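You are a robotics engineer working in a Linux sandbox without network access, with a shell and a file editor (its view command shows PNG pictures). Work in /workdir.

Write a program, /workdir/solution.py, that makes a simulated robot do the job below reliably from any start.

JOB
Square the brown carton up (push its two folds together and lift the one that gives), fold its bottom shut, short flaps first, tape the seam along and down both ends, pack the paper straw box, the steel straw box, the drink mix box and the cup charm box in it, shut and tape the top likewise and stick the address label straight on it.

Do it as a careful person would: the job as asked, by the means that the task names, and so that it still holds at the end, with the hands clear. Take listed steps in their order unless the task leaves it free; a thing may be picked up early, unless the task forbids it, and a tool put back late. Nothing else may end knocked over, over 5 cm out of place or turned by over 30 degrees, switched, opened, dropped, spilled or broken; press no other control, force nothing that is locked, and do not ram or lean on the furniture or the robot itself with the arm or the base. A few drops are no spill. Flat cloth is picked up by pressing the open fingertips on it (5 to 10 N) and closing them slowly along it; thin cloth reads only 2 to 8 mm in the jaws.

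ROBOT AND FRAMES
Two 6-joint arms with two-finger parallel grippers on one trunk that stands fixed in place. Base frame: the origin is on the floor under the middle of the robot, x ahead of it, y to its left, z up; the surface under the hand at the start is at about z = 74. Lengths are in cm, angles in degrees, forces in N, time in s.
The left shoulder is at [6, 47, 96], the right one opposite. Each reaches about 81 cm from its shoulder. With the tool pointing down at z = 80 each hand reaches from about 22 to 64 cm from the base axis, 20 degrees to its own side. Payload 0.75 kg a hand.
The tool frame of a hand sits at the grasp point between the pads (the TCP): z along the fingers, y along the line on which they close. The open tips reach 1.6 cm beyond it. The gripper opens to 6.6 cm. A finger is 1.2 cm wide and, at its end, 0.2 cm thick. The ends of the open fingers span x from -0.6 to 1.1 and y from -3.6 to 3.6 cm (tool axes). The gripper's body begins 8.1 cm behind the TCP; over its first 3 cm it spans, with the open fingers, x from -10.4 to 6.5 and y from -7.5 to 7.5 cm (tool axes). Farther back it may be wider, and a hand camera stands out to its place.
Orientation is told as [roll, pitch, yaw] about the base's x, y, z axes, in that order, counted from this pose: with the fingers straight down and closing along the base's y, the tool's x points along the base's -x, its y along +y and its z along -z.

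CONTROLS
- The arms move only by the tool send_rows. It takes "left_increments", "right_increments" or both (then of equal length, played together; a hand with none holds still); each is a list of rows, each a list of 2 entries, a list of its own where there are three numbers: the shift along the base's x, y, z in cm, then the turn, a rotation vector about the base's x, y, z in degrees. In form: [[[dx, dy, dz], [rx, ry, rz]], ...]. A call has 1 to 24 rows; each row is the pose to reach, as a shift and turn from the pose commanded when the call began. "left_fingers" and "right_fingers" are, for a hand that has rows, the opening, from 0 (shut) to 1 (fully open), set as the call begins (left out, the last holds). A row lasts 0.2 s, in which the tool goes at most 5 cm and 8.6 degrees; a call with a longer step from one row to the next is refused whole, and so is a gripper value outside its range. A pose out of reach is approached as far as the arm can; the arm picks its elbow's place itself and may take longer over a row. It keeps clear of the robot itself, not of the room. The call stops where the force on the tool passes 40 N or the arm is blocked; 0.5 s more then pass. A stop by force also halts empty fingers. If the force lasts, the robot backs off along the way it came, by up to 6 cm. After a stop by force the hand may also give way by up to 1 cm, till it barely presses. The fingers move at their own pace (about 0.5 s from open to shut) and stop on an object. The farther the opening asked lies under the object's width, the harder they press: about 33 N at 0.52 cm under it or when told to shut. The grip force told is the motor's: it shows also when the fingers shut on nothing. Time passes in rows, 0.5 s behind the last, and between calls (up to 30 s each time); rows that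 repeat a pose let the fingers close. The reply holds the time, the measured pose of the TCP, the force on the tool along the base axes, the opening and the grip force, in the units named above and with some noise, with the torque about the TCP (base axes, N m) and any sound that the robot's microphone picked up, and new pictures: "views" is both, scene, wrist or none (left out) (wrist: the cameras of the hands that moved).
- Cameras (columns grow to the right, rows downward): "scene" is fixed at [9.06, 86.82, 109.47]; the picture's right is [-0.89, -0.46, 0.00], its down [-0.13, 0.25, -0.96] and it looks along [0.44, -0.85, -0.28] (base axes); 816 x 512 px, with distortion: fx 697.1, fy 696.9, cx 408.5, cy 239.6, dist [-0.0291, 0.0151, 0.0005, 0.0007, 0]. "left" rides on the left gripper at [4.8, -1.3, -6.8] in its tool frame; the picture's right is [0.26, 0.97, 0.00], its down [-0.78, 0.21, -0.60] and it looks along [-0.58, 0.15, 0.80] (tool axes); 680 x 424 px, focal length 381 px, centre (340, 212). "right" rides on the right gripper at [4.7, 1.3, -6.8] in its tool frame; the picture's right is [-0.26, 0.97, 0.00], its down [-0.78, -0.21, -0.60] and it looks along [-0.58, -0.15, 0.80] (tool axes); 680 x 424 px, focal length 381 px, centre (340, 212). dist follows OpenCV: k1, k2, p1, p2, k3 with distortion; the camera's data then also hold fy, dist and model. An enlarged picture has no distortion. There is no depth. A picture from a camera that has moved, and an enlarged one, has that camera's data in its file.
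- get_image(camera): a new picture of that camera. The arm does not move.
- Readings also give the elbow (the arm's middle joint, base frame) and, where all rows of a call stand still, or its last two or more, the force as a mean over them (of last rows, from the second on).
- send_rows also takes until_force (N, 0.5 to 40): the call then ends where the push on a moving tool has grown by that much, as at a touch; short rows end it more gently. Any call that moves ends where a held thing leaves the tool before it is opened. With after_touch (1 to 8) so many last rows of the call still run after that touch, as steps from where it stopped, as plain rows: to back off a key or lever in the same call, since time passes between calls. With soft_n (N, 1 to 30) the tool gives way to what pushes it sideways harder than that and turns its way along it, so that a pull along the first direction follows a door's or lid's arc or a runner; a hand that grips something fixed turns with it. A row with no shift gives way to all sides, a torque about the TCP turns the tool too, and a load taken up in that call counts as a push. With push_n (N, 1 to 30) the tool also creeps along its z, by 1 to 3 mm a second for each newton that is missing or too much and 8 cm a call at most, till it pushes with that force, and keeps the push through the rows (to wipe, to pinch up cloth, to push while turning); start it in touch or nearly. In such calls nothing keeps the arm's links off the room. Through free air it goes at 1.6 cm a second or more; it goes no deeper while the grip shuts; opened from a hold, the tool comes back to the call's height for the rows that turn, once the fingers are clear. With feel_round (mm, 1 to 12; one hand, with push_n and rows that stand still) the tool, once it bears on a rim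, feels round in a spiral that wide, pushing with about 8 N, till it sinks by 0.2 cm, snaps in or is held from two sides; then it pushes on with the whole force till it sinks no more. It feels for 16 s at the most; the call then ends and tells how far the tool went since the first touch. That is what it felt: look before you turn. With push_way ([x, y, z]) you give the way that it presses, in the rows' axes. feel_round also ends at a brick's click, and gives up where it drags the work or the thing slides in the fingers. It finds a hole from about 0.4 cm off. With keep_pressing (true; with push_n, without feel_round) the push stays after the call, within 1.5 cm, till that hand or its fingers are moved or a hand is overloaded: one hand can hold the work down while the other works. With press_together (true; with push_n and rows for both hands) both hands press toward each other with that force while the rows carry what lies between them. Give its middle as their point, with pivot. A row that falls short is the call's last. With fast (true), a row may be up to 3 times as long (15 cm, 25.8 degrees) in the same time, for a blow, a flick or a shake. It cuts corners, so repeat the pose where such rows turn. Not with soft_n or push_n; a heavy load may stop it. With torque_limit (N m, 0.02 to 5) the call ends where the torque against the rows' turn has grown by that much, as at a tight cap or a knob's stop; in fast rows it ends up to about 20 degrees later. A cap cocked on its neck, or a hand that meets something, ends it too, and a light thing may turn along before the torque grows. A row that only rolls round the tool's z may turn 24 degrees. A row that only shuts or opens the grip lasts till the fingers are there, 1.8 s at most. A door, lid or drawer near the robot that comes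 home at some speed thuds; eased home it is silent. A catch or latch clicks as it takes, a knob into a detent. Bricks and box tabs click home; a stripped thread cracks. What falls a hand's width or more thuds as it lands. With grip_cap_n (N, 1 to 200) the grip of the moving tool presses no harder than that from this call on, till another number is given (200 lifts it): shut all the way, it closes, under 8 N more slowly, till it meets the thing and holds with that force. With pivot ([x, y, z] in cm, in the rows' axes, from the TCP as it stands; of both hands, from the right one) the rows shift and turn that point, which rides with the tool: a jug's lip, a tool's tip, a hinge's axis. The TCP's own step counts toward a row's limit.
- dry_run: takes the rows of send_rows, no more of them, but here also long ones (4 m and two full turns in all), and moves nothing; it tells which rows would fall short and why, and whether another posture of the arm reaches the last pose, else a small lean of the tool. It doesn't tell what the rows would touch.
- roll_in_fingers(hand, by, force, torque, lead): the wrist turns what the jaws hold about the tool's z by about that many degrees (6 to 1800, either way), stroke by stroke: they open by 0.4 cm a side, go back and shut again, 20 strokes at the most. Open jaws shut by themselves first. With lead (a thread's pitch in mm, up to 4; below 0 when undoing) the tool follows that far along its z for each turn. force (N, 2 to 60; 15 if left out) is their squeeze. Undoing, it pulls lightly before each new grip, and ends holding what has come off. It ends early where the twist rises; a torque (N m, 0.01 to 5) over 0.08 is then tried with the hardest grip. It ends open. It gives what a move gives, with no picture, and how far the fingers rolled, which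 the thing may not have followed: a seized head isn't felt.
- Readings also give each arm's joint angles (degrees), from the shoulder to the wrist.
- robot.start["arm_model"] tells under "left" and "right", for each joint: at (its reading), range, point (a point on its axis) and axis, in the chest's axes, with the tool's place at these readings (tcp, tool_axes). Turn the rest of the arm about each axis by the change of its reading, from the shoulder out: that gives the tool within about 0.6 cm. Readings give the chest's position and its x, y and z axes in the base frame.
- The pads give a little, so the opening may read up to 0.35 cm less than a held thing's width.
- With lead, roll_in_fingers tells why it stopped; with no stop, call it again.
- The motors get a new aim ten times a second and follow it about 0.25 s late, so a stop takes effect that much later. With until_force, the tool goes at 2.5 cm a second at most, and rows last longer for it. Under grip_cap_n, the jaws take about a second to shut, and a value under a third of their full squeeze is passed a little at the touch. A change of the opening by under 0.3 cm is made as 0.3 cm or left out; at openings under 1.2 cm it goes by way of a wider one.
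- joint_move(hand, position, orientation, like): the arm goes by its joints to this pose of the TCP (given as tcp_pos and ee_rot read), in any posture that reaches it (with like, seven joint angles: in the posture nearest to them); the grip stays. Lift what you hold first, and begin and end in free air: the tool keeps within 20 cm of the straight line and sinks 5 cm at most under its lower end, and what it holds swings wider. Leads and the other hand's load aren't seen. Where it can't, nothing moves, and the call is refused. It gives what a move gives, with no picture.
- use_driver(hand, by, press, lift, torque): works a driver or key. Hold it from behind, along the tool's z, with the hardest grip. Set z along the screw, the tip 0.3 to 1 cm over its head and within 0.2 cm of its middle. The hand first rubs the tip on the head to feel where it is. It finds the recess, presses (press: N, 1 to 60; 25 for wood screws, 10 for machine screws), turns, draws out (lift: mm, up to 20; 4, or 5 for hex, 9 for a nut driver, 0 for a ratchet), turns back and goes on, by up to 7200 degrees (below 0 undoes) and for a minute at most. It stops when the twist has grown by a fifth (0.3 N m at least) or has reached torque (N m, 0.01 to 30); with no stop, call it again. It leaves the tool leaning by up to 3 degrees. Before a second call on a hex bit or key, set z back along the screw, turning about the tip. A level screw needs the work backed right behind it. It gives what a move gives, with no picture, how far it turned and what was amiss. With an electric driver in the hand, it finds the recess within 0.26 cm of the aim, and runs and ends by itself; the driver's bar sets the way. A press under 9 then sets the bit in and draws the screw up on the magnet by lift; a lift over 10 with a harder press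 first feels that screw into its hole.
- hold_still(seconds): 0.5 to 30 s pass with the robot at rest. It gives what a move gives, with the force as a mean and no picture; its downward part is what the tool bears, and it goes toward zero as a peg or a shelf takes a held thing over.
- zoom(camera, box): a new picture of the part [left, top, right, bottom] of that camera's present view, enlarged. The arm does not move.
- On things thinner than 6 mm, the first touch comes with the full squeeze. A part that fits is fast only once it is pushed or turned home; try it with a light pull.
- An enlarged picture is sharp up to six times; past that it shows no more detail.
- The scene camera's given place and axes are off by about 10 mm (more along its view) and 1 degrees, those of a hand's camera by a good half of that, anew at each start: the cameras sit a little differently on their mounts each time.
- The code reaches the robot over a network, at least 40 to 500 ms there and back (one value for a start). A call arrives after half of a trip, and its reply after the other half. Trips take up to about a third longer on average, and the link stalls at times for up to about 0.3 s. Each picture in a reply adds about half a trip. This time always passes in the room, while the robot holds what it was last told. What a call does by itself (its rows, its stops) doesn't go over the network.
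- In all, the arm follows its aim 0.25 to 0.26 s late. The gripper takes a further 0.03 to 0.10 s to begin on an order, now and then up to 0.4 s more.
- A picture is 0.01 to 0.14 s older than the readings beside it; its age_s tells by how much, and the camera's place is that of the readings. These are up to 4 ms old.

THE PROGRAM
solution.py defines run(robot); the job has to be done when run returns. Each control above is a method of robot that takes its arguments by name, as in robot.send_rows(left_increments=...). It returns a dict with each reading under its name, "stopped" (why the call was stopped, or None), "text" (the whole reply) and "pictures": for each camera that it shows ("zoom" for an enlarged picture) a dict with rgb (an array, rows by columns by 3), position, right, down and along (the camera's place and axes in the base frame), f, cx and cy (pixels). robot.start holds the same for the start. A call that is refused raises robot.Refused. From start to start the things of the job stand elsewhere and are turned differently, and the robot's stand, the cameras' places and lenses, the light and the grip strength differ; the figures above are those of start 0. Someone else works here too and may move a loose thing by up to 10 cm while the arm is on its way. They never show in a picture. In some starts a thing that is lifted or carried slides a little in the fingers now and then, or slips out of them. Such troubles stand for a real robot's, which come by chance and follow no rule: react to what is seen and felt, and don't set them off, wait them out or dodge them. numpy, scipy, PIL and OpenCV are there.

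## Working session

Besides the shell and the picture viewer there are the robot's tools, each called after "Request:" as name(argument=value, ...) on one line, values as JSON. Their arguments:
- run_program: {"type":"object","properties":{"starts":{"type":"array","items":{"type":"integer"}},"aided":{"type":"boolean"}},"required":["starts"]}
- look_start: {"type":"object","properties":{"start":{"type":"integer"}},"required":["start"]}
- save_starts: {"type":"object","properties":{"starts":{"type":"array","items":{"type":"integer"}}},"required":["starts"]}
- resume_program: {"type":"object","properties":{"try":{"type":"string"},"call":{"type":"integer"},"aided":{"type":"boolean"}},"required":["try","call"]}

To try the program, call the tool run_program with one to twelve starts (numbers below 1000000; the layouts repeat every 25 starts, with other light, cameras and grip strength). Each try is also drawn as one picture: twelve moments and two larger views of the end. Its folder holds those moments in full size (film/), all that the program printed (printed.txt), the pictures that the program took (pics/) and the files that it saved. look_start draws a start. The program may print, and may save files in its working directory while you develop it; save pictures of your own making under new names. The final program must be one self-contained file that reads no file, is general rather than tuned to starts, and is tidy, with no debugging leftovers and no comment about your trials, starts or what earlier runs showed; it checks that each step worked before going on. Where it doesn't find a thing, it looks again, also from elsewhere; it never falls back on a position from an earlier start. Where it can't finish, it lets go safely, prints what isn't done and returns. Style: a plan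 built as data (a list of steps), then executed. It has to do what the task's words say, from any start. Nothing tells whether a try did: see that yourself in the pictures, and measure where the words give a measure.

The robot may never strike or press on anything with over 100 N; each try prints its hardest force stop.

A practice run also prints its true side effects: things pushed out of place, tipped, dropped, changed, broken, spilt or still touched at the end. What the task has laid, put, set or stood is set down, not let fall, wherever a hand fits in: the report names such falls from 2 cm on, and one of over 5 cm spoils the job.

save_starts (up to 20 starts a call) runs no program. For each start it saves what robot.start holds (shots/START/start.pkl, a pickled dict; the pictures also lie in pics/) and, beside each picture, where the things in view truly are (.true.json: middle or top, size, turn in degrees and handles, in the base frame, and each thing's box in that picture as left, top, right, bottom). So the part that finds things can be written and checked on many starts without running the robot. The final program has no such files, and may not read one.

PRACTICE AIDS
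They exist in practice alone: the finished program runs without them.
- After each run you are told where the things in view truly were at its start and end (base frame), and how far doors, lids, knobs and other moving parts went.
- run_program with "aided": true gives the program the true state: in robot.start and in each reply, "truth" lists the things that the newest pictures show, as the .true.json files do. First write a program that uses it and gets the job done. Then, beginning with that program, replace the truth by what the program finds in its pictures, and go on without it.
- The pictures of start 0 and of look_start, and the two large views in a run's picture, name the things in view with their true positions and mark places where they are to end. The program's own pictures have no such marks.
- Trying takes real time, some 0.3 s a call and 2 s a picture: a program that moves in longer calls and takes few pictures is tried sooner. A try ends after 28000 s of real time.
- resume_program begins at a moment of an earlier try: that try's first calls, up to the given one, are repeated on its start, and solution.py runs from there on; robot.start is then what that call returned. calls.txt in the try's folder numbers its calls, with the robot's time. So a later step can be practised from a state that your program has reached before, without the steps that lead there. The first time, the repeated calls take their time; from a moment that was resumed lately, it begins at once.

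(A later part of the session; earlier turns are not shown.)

```bash
cd /workdir; cat dev/p0_math.py dev/p1_rig.py
```

```text
import re
from collections import namedtuple
from functools import partial

import cv2
import numpy as np
from scipy import ndimage, optimize
from scipy.spatial.transform import Rotation

# ---------------------------------------------------------------- geometry

X, Y, Z = np.eye(3)
TABLE = 74.0
TOOL_DOWN = np.diag([-1.0, 1.0, -1.0])
HANDS = ("left", "right")


def vec(*values):
    return np.array(values, float)


def unit(v):
    return np.asarray(v, float) / np.linalg.norm(v)


def turn(axis, degrees=1.0):
    """Rotation matrix of the rotation vector axis * degrees."""
    return cv2.Rodrigues(np.radians(np.asarray(axis, float) * degrees))[0]


def turn_vector(rot):
    return Rotation.from_matrix(rot).as_rotvec(degrees=True)


def sind(degrees):
    return np.sin(np.radians(degrees))


def cosd(degrees):
    return np.cos(np.radians(degrees))


def atand(y, x):
    return np.degrees(np.arctan2(y, x))


def wrap(degrees, period=360.0):
    return (degrees + period / 2) % period - period / 2


def aim(along, camera_side):
    """Tool axes with the fingers along `along` and the hand camera toward `camera_side`."""
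    z = unit(along)
    x = unit(camera_side - z * (camera_side @ z))
    return np.column_stack([x, np.cross(z, x), z])


def lean(toward, degrees, camera_side=None):
    """Tool axes with the fingers pointing down and by some degrees toward a level direction."""
    return aim(-Z * cosd(degrees) + toward * sind(degrees), -toward if camera_side is None else camera_side)


class Pose:
    """A rigid frame; `@` chains frames or carries points into the parent frame."""

    def __init__(self, p=(0, 0, 0), r=np.eye(3)):
        self.p, self.r = np.array(p, float), np.array(r, float)

    def __matmul__(self, other):
        if isinstance(other, Pose):
            return Pose(self.p + self.r @ other.p, self.r @ other.r)
        return np.asarray(other, float) @ self.r.T + self.p

    def __add__(self, shift):
        return Pose(self.p + shift, self.r)

    def __sub__(self, shift):
        return Pose(self.p - shift, self.r)

    def inv(self):
        return Pose(-self.r.T @ self.p, self.r.T)

    def turned(self, rot, about):
        return Pose(about + rot @ (self.p - about), rot @ self.r)

    def toward(self, other, share):
        return Pose(self.p + share * (other.p - self.p), turn(turn_vector(other.r @ self.r.T), share) @ self.r)

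    def gap(self, other):
        """Distance and angle to another pose."""
        return np.linalg.norm(other.p - self.p), np.linalg.norm(turn_vector(other.r @ self.r.T))

    @property
    def yaw(self):
        return atand(self.r[1, 0], self.r[0, 0])


def level(p, yaw):
    return Pose(p, turn(Z, yaw))


# ---------------------------------------------------------------- the arms' kinematics

SHOULDER = {"left": vec(6, 47, 96), "right": vec(6, -47, 96)}
MIRROR = {"left": vec(-1, 1, 1, -1, 1, -1), "right": np.ones(6)}
UPPER_ARM, FOREARM, HAND_LENGTH = vec(5.955, 0, 30), 30.0, 19.97
WRIST_ZERO = np.array([[0.0, 0, 1], [0, 1, 0], [-1, 0, 0]])
EASY_POSTURE = vec(30, 20, 90, 0, 70, 0)
JOINT_LOW, JOINT_HIGH = vec(-175, -104, 16, -175, -105, -175), vec(175, 70, 178, 175, 126, 175)


def forward(hand, joints):
    q = joints * MIRROR[hand]
    upper = turn(Z, q[0]) @ turn(Y, q[1])
    fore = upper @ turn(Y, q[2] - 90)
    tool = fore @ turn(X, q[3]) @ turn(Y, q[4]) @ turn(X, q[5]) @ WRIST_ZERO
    return Pose(SHOULDER[hand] + upper @ UPPER_ARM + FOREARM * fore[:, 0] + HAND_LENGTH * tool[:, 2], tool)


def postures(hand, pose):
    """The two sets of joint angles, wrist bent either way, that bring the tool to a pose or nearest to it."""
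    wrist = pose.p - HAND_LENGTH * pose.r[:, 2] - SHOULDER[hand]
    upper, span = np.linalg.norm(UPPER_ARM), np.linalg.norm(wrist)
    offset = atand(UPPER_ARM[0], UPPER_ARM[2])
    bend = np.degrees(np.arccos(np.clip((span**2 - upper**2 - FOREARM**2) / (2 * upper * FOREARM), -1, 1)))
    pitch = atand(np.hypot(wrist[0], wrist[1]), wrist[2]) - atand(FOREARM * sind(bend), upper + FOREARM * cosd(bend))
    arm = [atand(wrist[1], wrist[0]), pitch - offset, bend + offset]
    m = (turn(Z, arm[0]) @ turn(Y, arm[1] + arm[2] - 90)).T @ pose.r @ WRIST_ZERO.T
    roll, nod, spin = atand(m[1, 0], -m[2, 0]), atand(np.hypot(m[1, 0], m[2, 0]), m[0, 0]), atand(m[0, 1], m[0, 2])
    return [MIRROR[hand] * vec(*arm, *wrap(w)) for w in (vec(roll, nod, spin), vec(roll + 180, -nod, spin + 180))]


def inverse(hand, pose, near):
    """The joint angles for a tool pose that are reached from `near` without flipping the wrist."""
    return near + min((wrap(q - near) for q in postures(hand, pose)), key=lambda change: np.abs(change).sum())


def joint_margin(joints):
    """Degrees left to the nearest joint's end."""
    return min((joints - JOINT_LOW).min(), (JOINT_HIGH - joints).min())


def best_posture(hand, poses, near=EASY_POSTURE):
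    """The joint angles at the first pose from which the arm follows the others best, and its least margin."""
    rated = []
    for first in postures(hand, poses[0]):
        joints, margin = first, 25.0
        for pose in poses:
            joints = inverse(hand, pose, joints)
            margin = min(margin, joint_margin(joints))
        rated.append((margin - 0.02 * np.abs(first - near).sum(), margin, first))
    _, margin, first = max(rated, key=lambda entry: entry[0])
    return first, margin


# ---------------------------------------------------------------- moving the arms

JOINT_FRICTION = vec(0.23, 0.68, 0.46, 0.18, 0.14, 0.39)  # degrees by which each joint trails its aim
JOINT_SAG = np.array([[0, 0.026, 0.024, 0, 0, 0],  # degrees per cm of lever: of the wrist,
                      [0, 0, 0.01, 0.014, 0.02, 0],  # of the hand's length
                      [0, 0, 0, 0, 0.28, 0.35]])  # and of the tool's x axis
JOINT_GIVE = vec(0.21, 0.21, 0.21, 1.0, 1.0, 1.0)  # degrees per N m
FULL_GAP = 6.6
TIP = 1.6  # the fingertips reach this far beyond the TCP
FLANK = 21  # degrees by which the fingers widen on the side away from the camera
HAND_OUTLINE = np.array([[0, 3.6, TIP], [0, -3.6, TIP], [6.5, 0, -7], [-10.5, 0, -11], [0, 7.5, -8], [0, -7.5, -8],
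                         [0, 0, -24]])


class Trouble(Exception):
    """A step has not worked."""


def sag(hand, joints):
    """The angles by which the aims have to lead for the arm to bear its own weight."""
    def heights(q):
        pose = forward(hand, q)
        return vec(pose.p[2] - HAND_LENGTH * pose.r[2, 2], HAND_LENGTH * pose.r[2, 2], pose.r[2, 0])

    levers = (np.array([heights(joints + step) for step in np.eye(6)]) - heights(joints)) / np.radians(1)
    return (JOINT_SAG * levers.T).sum(axis=0)


def give(hand, joints, point, force):
    """The angles by which the joints yield to a force on a point of the tool."""
    def place(q):
        return forward(hand, q) @ point

    levers = (np.array([place(joints + step) for step in np.eye(6)]) - place(joints)) / np.radians(1) / 100
    return JOINT_GIVE * (levers @ force)


def at_tip(point, axes):
    """The tool pose that has its fingertips at `point`."""
    return Pose(point - TIP * axes[:, 2], axes)


class Push(Pose):
    """A tool pose in which a point of the tool presses with a force."""

    def __init__(self, pose, force, point=TIP * Z):
        super().__init__(pose.p, pose.r)
        self.force, self.point = np.array(force, float), point


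def between(a, b, share):
    """The goal part way from one goal to another."""
    pushes = [goal for goal in (a, b) if isinstance(goal, Push)]
    if not pushes:
        return a.toward(b, share)
    first, last = (getattr(goal, "force", np.zeros(3)) for goal in (a, b))
    return Push(a.toward(b, share), first + share * (last - first), pushes[-1].point)


def sweep(hand, joints, hold, first, last, rows=16):
    """Tool poses that carry a held thing's middle along a straight line while the wrist joints turn evenly."""
    start, end = inverse(hand, first @ hold, joints), inverse(hand, last @ hold, EASY_POSTURE)
    poses = []
    for share in np.linspace(0, 1, rows + 1):
        q, wanted = start + share * (end - start), first.p + share * (last.p - first.p)
        q[:3] = optimize.least_squares(lambda arm: forward(hand, vec(*arm, *q[3:])) @ hold.inv().p - wanted, q[:3]).x
        poses.append(forward(hand, q))
    return poses


def read_pose(reply, hand):
    rot = Rotation.from_euler("xyz", reply[hand + "_ee_rot"], degrees=True).as_matrix()
    return Pose(reply[hand + "_tcp_pos"], rot @ TOOL_DOWN)


def camera_pose(picture):
    axes = np.column_stack([picture["right"], picture["down"], picture["along"]])
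    return Pose(picture["position"], Rotation.from_matrix(axes).as_matrix())


class Arm:
    """Where one hand truly is and is meant to be, and the command that brings the soft joints there."""

    def __init__(self, name, start):
        self.name = name
        self.error = np.zeros(6)  # true joint angles less the read ones
        self.mount = read_pose(start, name).inv() @ camera_pose(start["pictures"][name])
        self.mount_error = Pose()
        self.load = None  # the point of the tool at which a held thing weighs, and its weight
        self.outline = HAND_OUTLINE
        self.read(start)
        self.stand()
        self.sent = Pose(forward(name, self.joints + sag(name, self.joints)).p, TOOL_DOWN)

    def read(self, reply):
        name = self.name
        self.read_joints = inverse(name, read_pose(reply, name), np.delete(reply[name + "_joint angles"], 2))
        self.gap = reply[name + "_finger_gap"]

    @property
    def pose(self):
        return forward(self.name, self.read_joints + self.error)

    def stand(self):
        """Take the present pose as the goal, as the robot does after a stop."""
        self.joints, self.goal = self.read_joints + self.error, self.pose
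        self.lag, self.trim, self.lead = np.zeros(6), np.zeros(6), np.zeros(6)
        self.sent = forward(self.name, self.read_joints)

    def calibrate(self, numbers):
        self.joints = self.joints + numbers[6:] - self.error
        self.mount_error, self.error = Pose(numbers[:3], turn(numbers[3:6])), numbers[6:]
        self.goal = forward(self.name, self.joints)

    def command_for(self, goal):
        joints = inverse(self.name, goal, self.joints)
        self.lag = np.clip(self.lag + 3 * (joints - self.joints), -JOINT_FRICTION, JOINT_FRICTION)
        self.joints, self.goal = joints, goal
        self.lead = self.lag + self.trim + sag(self.name, joints)
        if self.load:
            self.lead -= give(self.name, joints, self.load[0], -Z * self.load[1])
        if isinstance(goal, Push):
            self.lead += give(self.name, joints, goal.point, goal.force)
        return forward(self.name, np.clip(joints - self.error + self.lead, JOINT_LOW + 1, JOINT_HIGH - 1))


class Rig:
    """The two arms, moved by poses."""

    right_limit = -66.0  # the hands keep this side of the wall at the table's right end

    def __init__(self, robot):
        self.robot = robot
        self.arms = {hand: Arm(hand, robot.start) for hand in HANDS}
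        self.left, self.right = self.arms["left"], self.arms["right"]
        self.ceiling = TABLE + 10  # the hands travel above this height
        self.heard = ""

    def in_reach(self, hand, pose):
        """Whether the arm can stand there with room to spare, clear of the trunk and the wall."""
        wrist = pose @ vec(0, 0, -HAND_LENGTH)
        return (np.linalg.norm(wrist - SHOULDER[hand]) < 58 and wrist[0] > np.interp(wrist[2], [100, 112], [21, 13])
                and np.linalg.norm((wrist - SHOULDER[hand])[:2]) > 15 and (pose @ HAND_OUTLINE)[:, 1].min() > self.right_limit)

    def note(self, reply):
        for hand, arm in self.arms.items():
            if hand + "_tcp_pos" in reply:
                arm.read(reply)
        self.heard += "".join(line for line in reply["text"].splitlines() if line.startswith("heard"))
        return reply

    def play(self, paths, gaps=None, **options):
        """Send lists of goal poses, one for each row. Returns why the call was stopped, or None."""
        commands = self.within_row_limits({h: [self.arms[h].command_for(g) for g in path] for h, path in paths.items()})
        fingers = {h + "_fingers": float(np.clip(g / FULL_GAP, 0, 1)) for h, g in (gaps or {}).items()}
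        for first in range(0, max(map(len, commands.values())), 22):
            rows = {}
            for hand, poses in commands.items():
                arm, part = self.arms[hand], poses[first:first + 22]
                rows[hand + "_increments"] = [
                    [(c.p - arm.sent.p).tolist(), turn_vector(c.r @ arm.sent.r.T).tolist()] for c in part]
                arm.sent = part[-1]
            reply = self.note(self.robot.send_rows(**rows, **fingers, **options))
            for hand in commands:
                arm = self.arms[hand]
                if reply["stopped"]:
                    arm.stand()
                elif re.search(rf"{hand} hand out of reach.*\b{len(part)}\b", reply["text"]):
                    arm.sent = forward(hand, arm.read_joints + arm.lead)
            if reply["stopped"]:
                return reply["stopped"]
        for hand in commands:
            arm = self.arms[hand]
            arm.joints = inverse(hand, arm.goal, arm.read_joints)
        return None

    def within_row_limits(self, commands):
        """Split rows that are too long."""
        out = {h: [self.arms[h].sent] for h in commands}
        for row in zip(*commands.values()):
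            last = {h: out[h][-1] for h in commands}
            parts = 1 + int(max(np.max(last[h].gap(c) / vec(4.8, 8.0)) for h, c in zip(commands, row)))
            for hand, pose in zip(commands, row):
                out[hand] += [last[hand].toward(pose, (k + 1) / parts) for k in range(parts)]
        return {h: poses[1:] for h, poses in out.items()}

    def move(self, left=None, right=None, step=4.0, spin=7.0, rest=0, gaps=None, **options):
        """Go straight to a pose, or through a list of them; `step` cm and `spin` degrees a row at most."""
        ways = {h: w if isinstance(w, list) else [w] for h, w in zip(HANDS, (left, right)) if w is not None}
        for hand in gaps or {}:
            ways.setdefault(hand, [self.arms[hand].goal])
        paths = {h: [self.arms[h].goal] for h in ways}
        for leg in range(max(map(len, ways.values()))):
            ends = {h: (paths[h][-1], w[min(leg, len(w) - 1)]) for h, w in ways.items()}
            rows = 1 + int(max(np.max(a.gap(b) / vec(step, spin)) for a, b in ends.values()) - 1e-6)
            rise = max(np.linalg.norm(getattr(b, "force", 0) - getattr(a, "force", 0)) for a, b in ends.values())
            rows = max(rows, int(rise / 4))
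            for hand, (a, b) in ends.items():
                paths[hand] += [between(a, b, (k + 1) / rows) for k in range(rows)]
        stopped = self.play({h: p[1:] + p[-1:] * rest for h, p in paths.items()}, gaps, **options)
        if stopped and "until_force" not in options:
            raise Trouble(f"a move was stopped: {stopped}")
        return stopped

    def travel(self, left=None, right=None, gaps=None):
        """Go joint by joint, above the ceiling, to a pose or to the first of a list in a posture that suits all."""
        ways = {}
        for hand, goal in zip(HANDS, (left, right)):
            if goal is not None:
                arm = self.arms[hand]
                joints = best_posture(hand, goal if isinstance(goal, list) else [goal], arm.joints)[0]
                if joints[4] * arm.joints[4] < 150:
                    self.flip_wrist(arm, joints)
                ways[hand], arm.trim = (arm.joints, joints), np.zeros(6)
        rows = 1 + int(max(np.abs(b - a).max() for a, b in ways.values()) / 6)
        paths = {}
        for hand, (a, b) in ways.items():
            poses = [forward(hand, a + (b - a) * k / rows) for k in range(rows + 1)]
            paths[hand] = [self.lifted(self.arms[hand], pose) for pose in poses] + poses[-1:]
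        self.move(**paths, spin=7.7, rest=1, gaps=gaps)

    def lifted(self, arm, pose, spare=0.0):
        return pose + Z * max(0, self.ceiling + spare - (pose @ arm.outline)[:, 2].min())

    def flip_wrist(self, arm, joints):
        """Rows cannot be trusted to lead through the straight wrist, so the arm goes by its joints: all the way, or just through."""
        self.move(**{arm.name: self.lifted(arm, arm.goal, 5)})
        for share in (1, min(1, (abs(arm.joints[4]) + 20) / (abs(arm.joints[4]) + abs(joints[4])))):
            wanted = arm.joints + share * (joints - arm.joints)
            goal = self.lifted(arm, forward(arm.name, wanted), 5)
            wanted = inverse(arm.name, goal, wanted)
            command = forward(arm.name, wanted - arm.error + sag(arm.name, wanted))
            angles = Rotation.from_matrix(command.r @ TOOL_DOWN).as_euler("xyz", degrees=True)
            try:
                reply = self.note(self.robot.joint_move(hand=arm.name, position=command.p.tolist(), orientation=angles.tolist(),
                                                        like=np.insert(wanted, 2, 0).tolist()))
            except self.robot.Refused:
                continue
            arm.stand()
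            if reply["stopped"]:
                break
            arm.joints, arm.goal, arm.sent = wanted, goal, command
            return
        raise Trouble(f"the {arm.name} arm does not get its wrist turned over")

    def settle(self, *hands, within=0.15, tries=2):
        """In free air: trim the commands until the hands stand where they are meant to."""
        for _ in range(tries):
            off = [self.arms[h] for h in hands if np.any(self.arms[h].pose.gap(self.arms[h].goal) > vec(within, 0.8))]
            if not off:
                break
            for arm in off:
                miss = np.clip(arm.joints - arm.read_joints - arm.error, -2, 2)
                arm.trim, arm.lag = arm.trim + 0.8 * miss, np.clip(arm.lag + 1.5 * miss, -JOINT_FRICTION, JOINT_FRICTION)
            self.move(**{arm.name: arm.goal for arm in off}, rest=1)

    def grip(self, rows=4, **gaps):
        options = {k: gaps.pop(k) for k in list(gaps) if k not in HANDS}
        self.move(gaps=gaps, rest=rows - 1, **options)
```

```bash
cd /workdir; cat dev/p2_sight.py dev/p4_eyes.py
```

```text
# ---------------------------------------------------------------- fitting block models to pictures

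# Hue (degrees in the plane of log colour ratios), its tolerance, and the least strength of each colour.
COLOURS = {"card": (52, 19, 0.19), "orange": (50, 20, 0.42), "red": (3, 18, 0.35), "blue": (-120, 24, 0.28),
           "purple": (-58, 22, 0.12), "tape": (56, 20, 0.62)}
OVER_PRINT = cv2.getStructuringElement(cv2.MORPH_ELLIPSE, (31, 31))  # bridges the printing on a box
CORNERS = np.array([[a, b, c] for a in (-1, 1) for b in (-1, 1) for c in (-1, 1)], float)
EDGES = [(i, j) for i in range(8) for j in range(i) if np.abs(CORNERS[i] - CORNERS[j]).sum() == 2]


class Block:
    """A box-shaped part of a model, given by two opposite corners in a frame. Colour None only hides things."""

    def __init__(self, frame, low, high, colour):
        low, high = vec(*low), vec(*high)
        self.pose, self.half, self.colour = frame @ Pose((low + high) / 2), np.abs(high - low) / 2, colour


def cast(blocks, origin, rays):
    """For each ray: the index of the block that it meets first (or -1), how far along, and the normal there."""
    first, depth, normal = np.full(len(rays), -1), np.full(len(rays), np.inf), np.zeros((len(rays), 3))
    for index, block in enumerate(blocks):
        start, way = (origin - block.pose.p) @ block.pose.r, rays @ block.pose.r + 1e-12
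        entries, exits = np.sort([(-block.half - start) / way, (block.half - start) / way], axis=0)
        near = entries.max(axis=1)
        met = (near < exits.min(axis=1)) & (near > 0) & (near < depth)
        first[met], depth[met], normal[met] = index, near[met], block.pose.r.T[entries.argmax(axis=1)[met]]
    return first, depth, normal


def ramp(value, low, high):
    return np.clip((value - low) / (high - low), 0, 1).astype(np.float32)


def likeness(chroma, colour):
    hue, tolerance, least = COLOURS[colour]
    return (ramp(np.abs(chroma), 0.6 * least, 1.4 * least)
            * ramp(np.abs(wrap(np.angle(chroma, deg=True) - hue)), 1.3 * tolerance, 0.8 * tolerance))


def sample(image, pixels, outside=0.0):
    flat = pixels.reshape(-1, pixels.shape[-2], 2).astype(np.float32)
    return cv2.remap(image, flat, None, cv2.INTER_LINEAR, borderValue=outside).reshape(pixels.shape[:-1])


class Camera:
    """A pinhole camera."""

    def __init__(self, pose, focus, centre):
        self.pose, self.focus, self.centre = pose, focus, centre

    def project(self, points):
        local = (points - self.pose.p) @ self.pose.r
        return self.centre + self.focus * local[..., :2] / np.maximum(local[..., 2:], 0.5)

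    def rays(self, pixels):
        return np.column_stack([(pixels - self.centre) / self.focus, np.ones(len(pixels))]) @ self.pose.r.T


class View:
    """A picture of a hand's camera."""

    def __init__(self, rgb, camera, white=None):
        self.rgb, self.camera = rgb, camera
        log = np.log(cv2.GaussianBlur(self.rgb.astype(np.float32), (0, 0), 1.0) + 8)
        self.light = log.mean(axis=2)
        chroma = log[..., 0] - log[..., 1] + 1j * (log[..., 1] - log[..., 2])
        if white is None:
            grey = chroma[(np.abs(chroma) < 0.25) & (self.light > np.percentile(self.light, 40))]
            white = np.median(grey.real) + 1j * np.median(grey.imag) if grey.size else 0
        self.white, self.chroma = white, chroma - white
        shade = np.percentile(self.light, 85) - self.light
        paled = ramp(shade, 0.4, 0.9)  # card in the shade shows less colour and more grain
        card = likeness(self.chroma + paled * (1.7 * ndimage.gaussian_filter(self.chroma, 1.3) - self.chroma), "card")
        dark = (shade > 0.75) & (np.abs(self.chroma) < 0.33) & (card < 0.5)
        self.clear = 1 - cv2.morphologyEx(dark.astype(np.float32), cv2.MORPH_OPEN, np.ones((7, 7)))
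        self.shares = {"card": card}

    def share(self, colour):
        """How much each pixel looks like a colour, from 0 to 1."""
        if colour == "white" and colour not in self.shares:
            paper = cv2.morphologyEx(self.light, cv2.MORPH_CLOSE, np.ones((9, 9)))
            table = np.median(self.light[self.clear > 0])
            self.shares[colour] = ramp(paper, table + 0.05, table + 0.22) * ramp(np.abs(self.chroma), 0.3, 0.2)
        if colour not in self.shares:
            share = likeness(self.chroma, colour)
            solid = cv2.morphologyEx(share * self.clear, cv2.MORPH_OPEN, np.ones((3, 3)))
            self.shares[colour] = np.maximum(share, cv2.morphologyEx(solid, cv2.MORPH_CLOSE, OVER_PRINT))
        return self.shares[colour]

    def usable(self, colour):
        """Dark patches are taken for the robot and left out, except round the label, which lies on a dark feeder."""
        return np.ones_like(self.clear) if colour == "white" else self.clear

    def evidence(self, colour, blur):
        """From -1 (another colour) to 1 (this colour); 0 where the robot is in the way."""
        return cv2.blur((2 * self.share(colour) - 1) * self.usable(colour), (blur, blur))

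    def slide_score(self, blocks, about, moves):
        """How well the coloured blocks match the picture after each (dx, dy, turn about `about`)."""
        outline = self.camera.project(np.vstack([b.pose @ (CORNERS * b.half) for b in blocks if b.colour]))
        low, high = np.maximum(outline.min(axis=0), -200) - 20, np.minimum(outline.max(axis=0), 900) + 20
        if np.any(high <= low):
            return np.zeros(len(moves))
        cell = max(3.0, np.sqrt(np.prod(high - low) / 900))
        grid = np.stack(np.meshgrid(*(np.arange(a, b, cell) for a, b in zip(low, high))), axis=-1)
        rays = self.camera.rays(grid.reshape(-1, 2))
        first, depth, _ = cast(blocks, self.camera.pose.p, rays)
        colours = np.array([b.colour or "" for b in blocks] + [""])[first].reshape(grid.shape[:2])
        score, total = np.zeros(len(moves)), 1e-6
        spin = np.exp(1j * np.radians(moves[:, 2:]))
        for colour in set(colours.ravel()) - {""}:
            away, nearest = ndimage.distance_transform_edt(colours != colour, return_indices=True)
            used = (away <= 2).ravel() & ((first < 0) | (colours != "").ravel())
            reach = depth.reshape(away.shape)[tuple(nearest)].ravel()
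            points = self.camera.pose.p + rays[used] * reach[used, None]
            flat = ((points[:, 0] - about[0]) + 1j * (points[:, 1] - about[1])) * spin
            moved = np.stack(np.broadcast_arrays(flat.real + about[0] + moves[:, :1], flat.imag + about[1] + moves[:, 1:2],
                                                 points[:, 2]), axis=-1)
            evidence = self.evidence(colour, int(cell))
            inside = away.ravel()[used] == 0
            weights = np.where(inside, 1.0, -min(1.0, 0.6 * inside.sum() / max(1, (~inside).sum())))
            score += sample(evidence, self.camera.project(moved)) @ weights
            total += used.sum()
        return score / total

    def edge_matches(self, blocks, camera, reach):
        """Points on the model's visible edges, and the places across the edge where the picture shows them."""
        owner, local, along = [], [], []
        usable = self.usable(blocks[0].colour)
        for index, block in enumerate(blocks):
            for i, j in EDGES if block.colour else ():
                a, b = CORNERS[i] * block.half, CORNERS[j] * block.half
                count = int(np.linalg.norm(b - a) / 0.8)
                owner += [index] * count
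                local += [(a + (b - a) * (k + 0.5) / count) / block.half for k in range(count)]
                along += [block.pose.r @ unit(b - a)] * count
        owner, local, along = np.array(owner), np.array(local), np.array(along)
        points = block_points(blocks, owner, local)
        pixels = camera.project(points)
        tangent = camera.project(points + 0.2 * along) - pixels
        length = np.linalg.norm(tangent, axis=1)
        across = tangent[:, ::-1] * vec(1, -1) / (length[:, None] + 1e-9)
        distance = (points - camera.pose.p) @ camera.pose.r[:, 2]
        sides = [cast(blocks, camera.pose.p, camera.rays(pixels + side * across)) for side in (-1.2, 1.2)]
        (one, near_one, face_one), (two, near_two, face_two) = sides
        names = np.array([b.colour or "hidden" for b in blocks] + [""])
        bent = ((np.abs((face_one * face_two).sum(axis=1)) < 0.8) | (names[one] != names[two])
                | (np.maximum(near_one, near_two) > distance + 2))
        seen = ((np.minimum(near_one, near_two) > distance - 0.6) & ((one == owner) | (two == owner)) & bent
                & (length > 0.3) & (distance > 4) & (names[one] != "hidden") & (names[two] != "hidden")
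                & (sample(usable, pixels[None])[0] > 0.5))
        if not seen.any():
            return owner[:0], local[:0], pixels[:0], across[:0], np.zeros(0), 0
        owner, local, pixels, across, one, two = (a[seen] for a in (owner, local, pixels, across, one, two))
        offsets = np.arange(-reach - 3, reach + 4)
        lines = pixels[:, None] + offsets[:, None] * across[:, None]

        def step(profile):
            return (profile[:, 4:-2] + profile[:, 5:-1] - profile[:, 1:-5] - profile[:, 2:-4]) / 2

        shade = np.tanh(np.abs(step(sample(self.light, lines))) / 0.3)
        sign = (names[two] == names[owner]).astype(float) - (names[one] == names[owner])
        response = shade * np.where(sign == 0, 0.6, 0.25)[:, None]
        for colour in set(names[owner]):
            mine = names[owner] == colour
            change = step(sample(self.share(colour), lines[mine]))
            response[mine] += np.where(sign[mine, None] == 0, -np.abs(change), sign[mine, None] * change)
        response *= ndimage.minimum_filter1d(sample(usable, lines), 7)[:, 3:-3]
        best = (response * np.exp(-0.5 * (offsets[3:-3] / reach) ** 2)).argmax(axis=1).clip(1, 2 * reach - 1)
        before, peak, after = (response[np.arange(len(best)), best + k] for k in (-1, 0, 1))
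        found = best - reach + np.clip((after - before) / (2 * np.maximum(2 * peak - before - after, 1e-3)), -1, 1)
        return owner, local, pixels + found[:, None] * across, across, ramp(peak, 0.08, 0.7), np.abs(sign)


def block_points(blocks, owner, local):
    places, axes = np.array([b.pose.p for b in blocks]), np.array([b.pose.r * b.half for b in blocks])
    return places[owner] + np.einsum("nij,nj->ni", axes[owner], local)


def fit_edges(views, build, guess, spread, start=None, reaches=(14, 10, 7, 5, 4, 3)):
    """Fit numbers to pictures. build(numbers) gives each view's camera pose and blocks.

    Returns the numbers, their uncertainty, and the share of the visible outline that the pictures bear out.
    """
    numbers = guess if start is None else start
    for reach in reaches:
        matches = [view.edge_matches(blocks, camera, reach) for view, (camera, blocks) in zip(views, build(numbers))]

        def misses(values):
            return np.concatenate([((camera.project(block_points(blocks, m[0], m[1])) - m[2]) * m[3]).sum(axis=1)
                                   for (camera, blocks), m in zip(build(values), matches)])

        miss, trust = misses(numbers), np.concatenate([m[4] for m in matches])
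        slopes = np.column_stack([(misses(numbers + nudge) - miss) / 0.01 for nudge in np.diag(0.01 * spread)])
        change = np.zeros(len(guess))
        for scale in reach * vec(0.6, 0.4, 0.3, 0.3):
            weight = trust / (1 + ((miss + slopes @ change) / scale) ** 2) ** 2 / 6
            stiffness = slopes.T @ (slopes * weight[:, None]) + np.eye(len(guess))
            change = -np.linalg.solve(stiffness, slopes.T @ (weight * miss) + (numbers - guess) / spread)
        numbers = numbers + change * spread
    outline = np.concatenate([m[5] * np.ones(len(m[4])) for m in matches])
    support = (outline * trust * (np.abs(miss + slopes @ change) < 2)).sum() / (outline.sum() + 4)
    return numbers, spread * np.sqrt(np.diag(np.linalg.inv(stiffness))), support


def slide(views, blocks, pose, reach, swing):
    """The pose on the table, within a reach and a turn of the given one, at which the blocks match best."""
    pitch = max(0.6, reach / 10)
    shifts = pitch * np.arange(-round(reach / pitch), round(reach / pitch) + 1)
    turns = np.linspace(-swing, swing, 2 * int(np.ceil(swing / 6)) + 1)
    moves = np.stack(np.meshgrid(shifts, shifts, turns), axis=-1).reshape(-1, 3)
    score = sum(view.slide_score(blocks, pose.p, moves) for view in views)
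    return slid(pose, moves[np.argmax(score - 1e-4 * np.abs(moves).sum(axis=1))])


def slid(pose, move):
    return pose.turned(turn(Z, move[2]), pose.p) + vec(move[0], move[1], 0)


def place(views, blocks_at, pose, reach=3.0, swing=8.0, shape=(), leeway=()):
    """Find a thing on the table. blocks_at(pose, *shape) is its model; its shape numbers are fitted too."""
    if reach > 6:
        pose = slide(views, blocks_at(pose, *shape), pose, reach, swing)
        reach, swing = 2.0, max(6.0, swing / 2)
    if reach:
        pose = slide(views, blocks_at(pose, *shape), pose, reach, swing)

    def build(numbers):
        blocks = blocks_at(slid(pose, numbers), *numbers[3:])
        return [(view.camera, blocks) for view in views]

    numbers, _, support = fit_edges(views, build, vec(0, 0, 0, *shape), vec(1.5, 1.5, 6, *leeway), reaches=(10, 7, 5, 3, 3))
    return slid(pose, numbers), numbers[3:], support


def locate(views, blocks_at, near):
    """Find a thing in any position near a point: its first block as a bar in space, then its turn about that bar."""
    def evidence(points):
        return sum(sample(image, view.camera.project(points)) for view, image in zip(views, images))

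    def match(pose):
        return sum(view.slide_score(blocks_at(pose), pose.p, np.zeros((1, 3)))[0] for view in views)

    def refined(rough):
        def pose(numbers):
            return Pose(rough.p + numbers[:3], turn(numbers[3:]) @ rough.r)

        numbers, _, support = fit_edges(views, lambda numbers: [(view.camera, blocks_at(pose(numbers))) for view in views],
                                        np.zeros(6), vec(2, 2, 2, 10, 10, 10), reaches=(20, 14, 10, 7, 5, 3, 3))
        return pose(numbers), support

    bar = blocks_at(Pose())[0]
    images = [view.evidence(bar.colour, 9) for view in views]
    grid = np.mgrid[-26:26:0.8, -26:26:0.8, 1:22:0.8].reshape(3, 65, -1).transpose(1, 2, 0) + vec(*near[:2], TABLE)
    middles = grid.reshape(-1, 3)[np.argsort(-evidence(grid).ravel())[:400]]
    axes = np.array([turn(Z, yaw) @ turn(Y, dip) for dip in (0, 15, -15, 30, -30, 50, -50) for yaw in range(0, 180, 10)])
    steps = axes[:, None, :, 0] * np.linspace(-1, 1, 9)[:, None] * bar.half[0]
    score = evidence(middles[:, None] + steps.reshape(-1, 3)).reshape(len(middles), -1, 9).mean(axis=2)
    middle, way = np.unravel_index(np.argmax(score - 0.5 * np.abs(axes[:, 2, 0])), score.shape)
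    roughs = [Pose(middles[middle], axes[way] @ turn(Z, end) @ turn(X, roll)) @ bar.pose.inv() for end in (0, 180) for roll in range(0, 360, 45)]
    roughs = [slide(views, blocks_at(rough), rough, 4.2, 100 / bar.half[0]) for rough in roughs]
    return max(map(refined, sorted(roughs, key=match)[-5:]), key=lambda fit: fit[1])


# ---------------------------------------------------------------- looking

PARK = {"left": Pose((30, 46, 108), TOOL_DOWN), "right": Pose((30, -46, 108), TOOL_DOWN)}
SIDE = {"left": 1, "right": -1}
OTHER = {"left": "right", "right": "left"}


def heading_of(direction):
    return atand(direction[1], direction[0])


class Eyes:
    """Takes pictures with the hands' cameras and calibrates the arms by them."""

    def __init__(self, rig):
        self.rig, self.white = rig, {}

    def shoot(self, hand):
        arm, picture = self.rig.arms[hand], self.rig.robot.get_image(camera=hand)["pictures"][hand]
        joints = inverse(hand, camera_pose(picture) @ arm.mount.inv(), arm.read_joints)
        pose = forward(hand, joints + arm.error) @ arm.mount @ arm.mount_error
        view = View(picture["rgb"], Camera(pose, picture["f"], vec(picture["cx"], picture["cy"]) - 0.5), self.white.get(hand))
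        view.hand, view.joints = hand, joints
        self.white[hand] = view.white
        return view

    def viewpoints(self, hand, target, heading, dip, distance, rolls=range(0, 360, 20)):
        """Tool poses, with their joint angles, from which the camera sees the target between the open fingers."""
        along = vec(cosd(heading) * cosd(dip), sind(heading) * cosd(dip), -sind(dip))
        for roll in rolls:
            axes = aim(along, vec(-sind(heading), cosd(heading), 0)) @ turn(Z, roll) @ turn(X, -6)
            pose = Pose(target - distance * along, axes) @ self.rig.arms[hand].mount.inv()
            if self.rig.in_reach(hand, pose):
                for joints in postures(hand, pose):
                    if joint_margin(joints) > 12 and abs(joints[4]) > 25:
                        yield pose, joints

    def look(self, hand, target, heading, dip, distance, **limits):
        """A picture from the given side and steepness, or from the nearest to them that the arm can reach."""
        arm = self.rig.arms[hand]
        easy = heading_of(target - SHOULDER[hand])
        sights = [(heading + share * wrap(easy - heading), dip + share * (50 - dip), distance) for share in np.linspace(0, 1, 6)]
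        sights += [(towards, steep, distance * share) for share in (1, 0.8, 1.25) for steep in (62, 78, 38) for towards in (heading, easy)]
        for sight in sights:
            choice = [(np.abs(joints - arm.joints).max() + 200 * (joints[4] < 0), pose) for pose, joints
                      in self.viewpoints(hand, target, *sight, **limits) if (pose @ HAND_OUTLINE)[:, 2].min() > TABLE + 9]
            if choice:
                self.rig.travel(**{hand: min(choice, key=lambda entry: entry[0])[1]}, gaps={hand: FULL_GAP})
                return self.shoot(hand)
        raise Trouble(f"the {hand} hand cannot get to look there")

    def spread_viewpoints(self, hand, target, count):
        """Viewpoints whose wrist angles differ as much as possible."""
        pool = [(pose, joints) for heading in range(-150, 180, 30) for dip, distance in ((42, 44), (58, 38), (78, 41))
                for pose, joints in self.viewpoints(hand, target, heading, dip, distance)
                if joints[4] > 0 and np.abs(joints[3:]).max() < 125 and pose.p[0] < 58 and pose.p[2] > TABLE + 21
                and (pose @ HAND_OUTLINE)[:, 2].min() > TABLE + 17]
        angles = np.array([joints * vec(1.5, 1.5, 1.5, 1, 1.5, 0.7) for _, joints in pool])
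        picked = [np.argmax(angles[:, 5])]
        while len(picked) < count:
            picked.append(np.argmax(np.linalg.norm(angles[:, None] - angles[picked], axis=2).min(axis=1)))
        return [pool[k][0] for k in sorted(picked, key=lambda k: angles[k, 5])]

    def calibrate(self, pose):
        """Find each arm's joint and camera errors from many views of the flat carton that lies near a pose."""
        views = []
        for hand in HANDS:
            for viewpoint in self.spread_viewpoints(hand, pose.p, 7):
                self.rig.travel(**{hand: viewpoint})
                views.append(self.shoot(hand))
            self.rig.travel(**{hand: PARK[hand]})

        def cameras(numbers):
            errors = dict(zip(HANDS, numbers[:24].reshape(2, 12)))
            for view in views:
                error = errors[view.hand]
                eye = forward(view.hand, view.joints + error[6:]) @ self.rig.arms[view.hand].mount
                yield Camera(eye @ Pose(error[:3], turn(error[3:6])), view.camera.focus, view.camera.centre)

        def build(numbers):
            blocks = flat_carton(slid(pose, numbers[24:])).blocks()
            return [(camera, blocks) for camera in cameras(numbers)]

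        marks = vec((8, 12, 1), (-8, 12, 1), (8, -12, 1), (-8, -12, 1))
        seen = [view.camera.project(slide([view], flat_carton(pose).blocks(), pose, 6, 8) @ marks) for view in views]
        spread = vec(*[0.4, 0.4, 0.8, 0.35, 0.35, 0.35, 1, 1, 1, 2.5, 2.5, 2.5] * 2, 4, 4, 6)

        def misses(numbers):
            points = slid(pose, numbers[24:]) @ marks
            pixels = [camera.project(points) - wanted for camera, wanted in zip(cameras(numbers), seen)]
            return np.concatenate([np.ravel(pixels) / 8, numbers / spread])

        rough = optimize.least_squares(misses, np.zeros(27), loss="soft_l1", x_scale=spread, max_nfev=12).x
        numbers, doubt, support = fit_edges(views, build, np.zeros(27), spread, rough, (20, 14, 10, 7, 5, 3, 3))
        dbg('cal', numbers=numbers, doubt=doubt, support=support, views=views, built=build(numbers))  # DEV
        if support < 0.75:
            raise Trouble("the pictures of the flat carton do not agree")
        for hand, error in zip(HANDS, numbers[:24].reshape(2, 12)):
            self.rig.arms[hand].calibrate(error)
        return slid(pose, numbers[24:])
```

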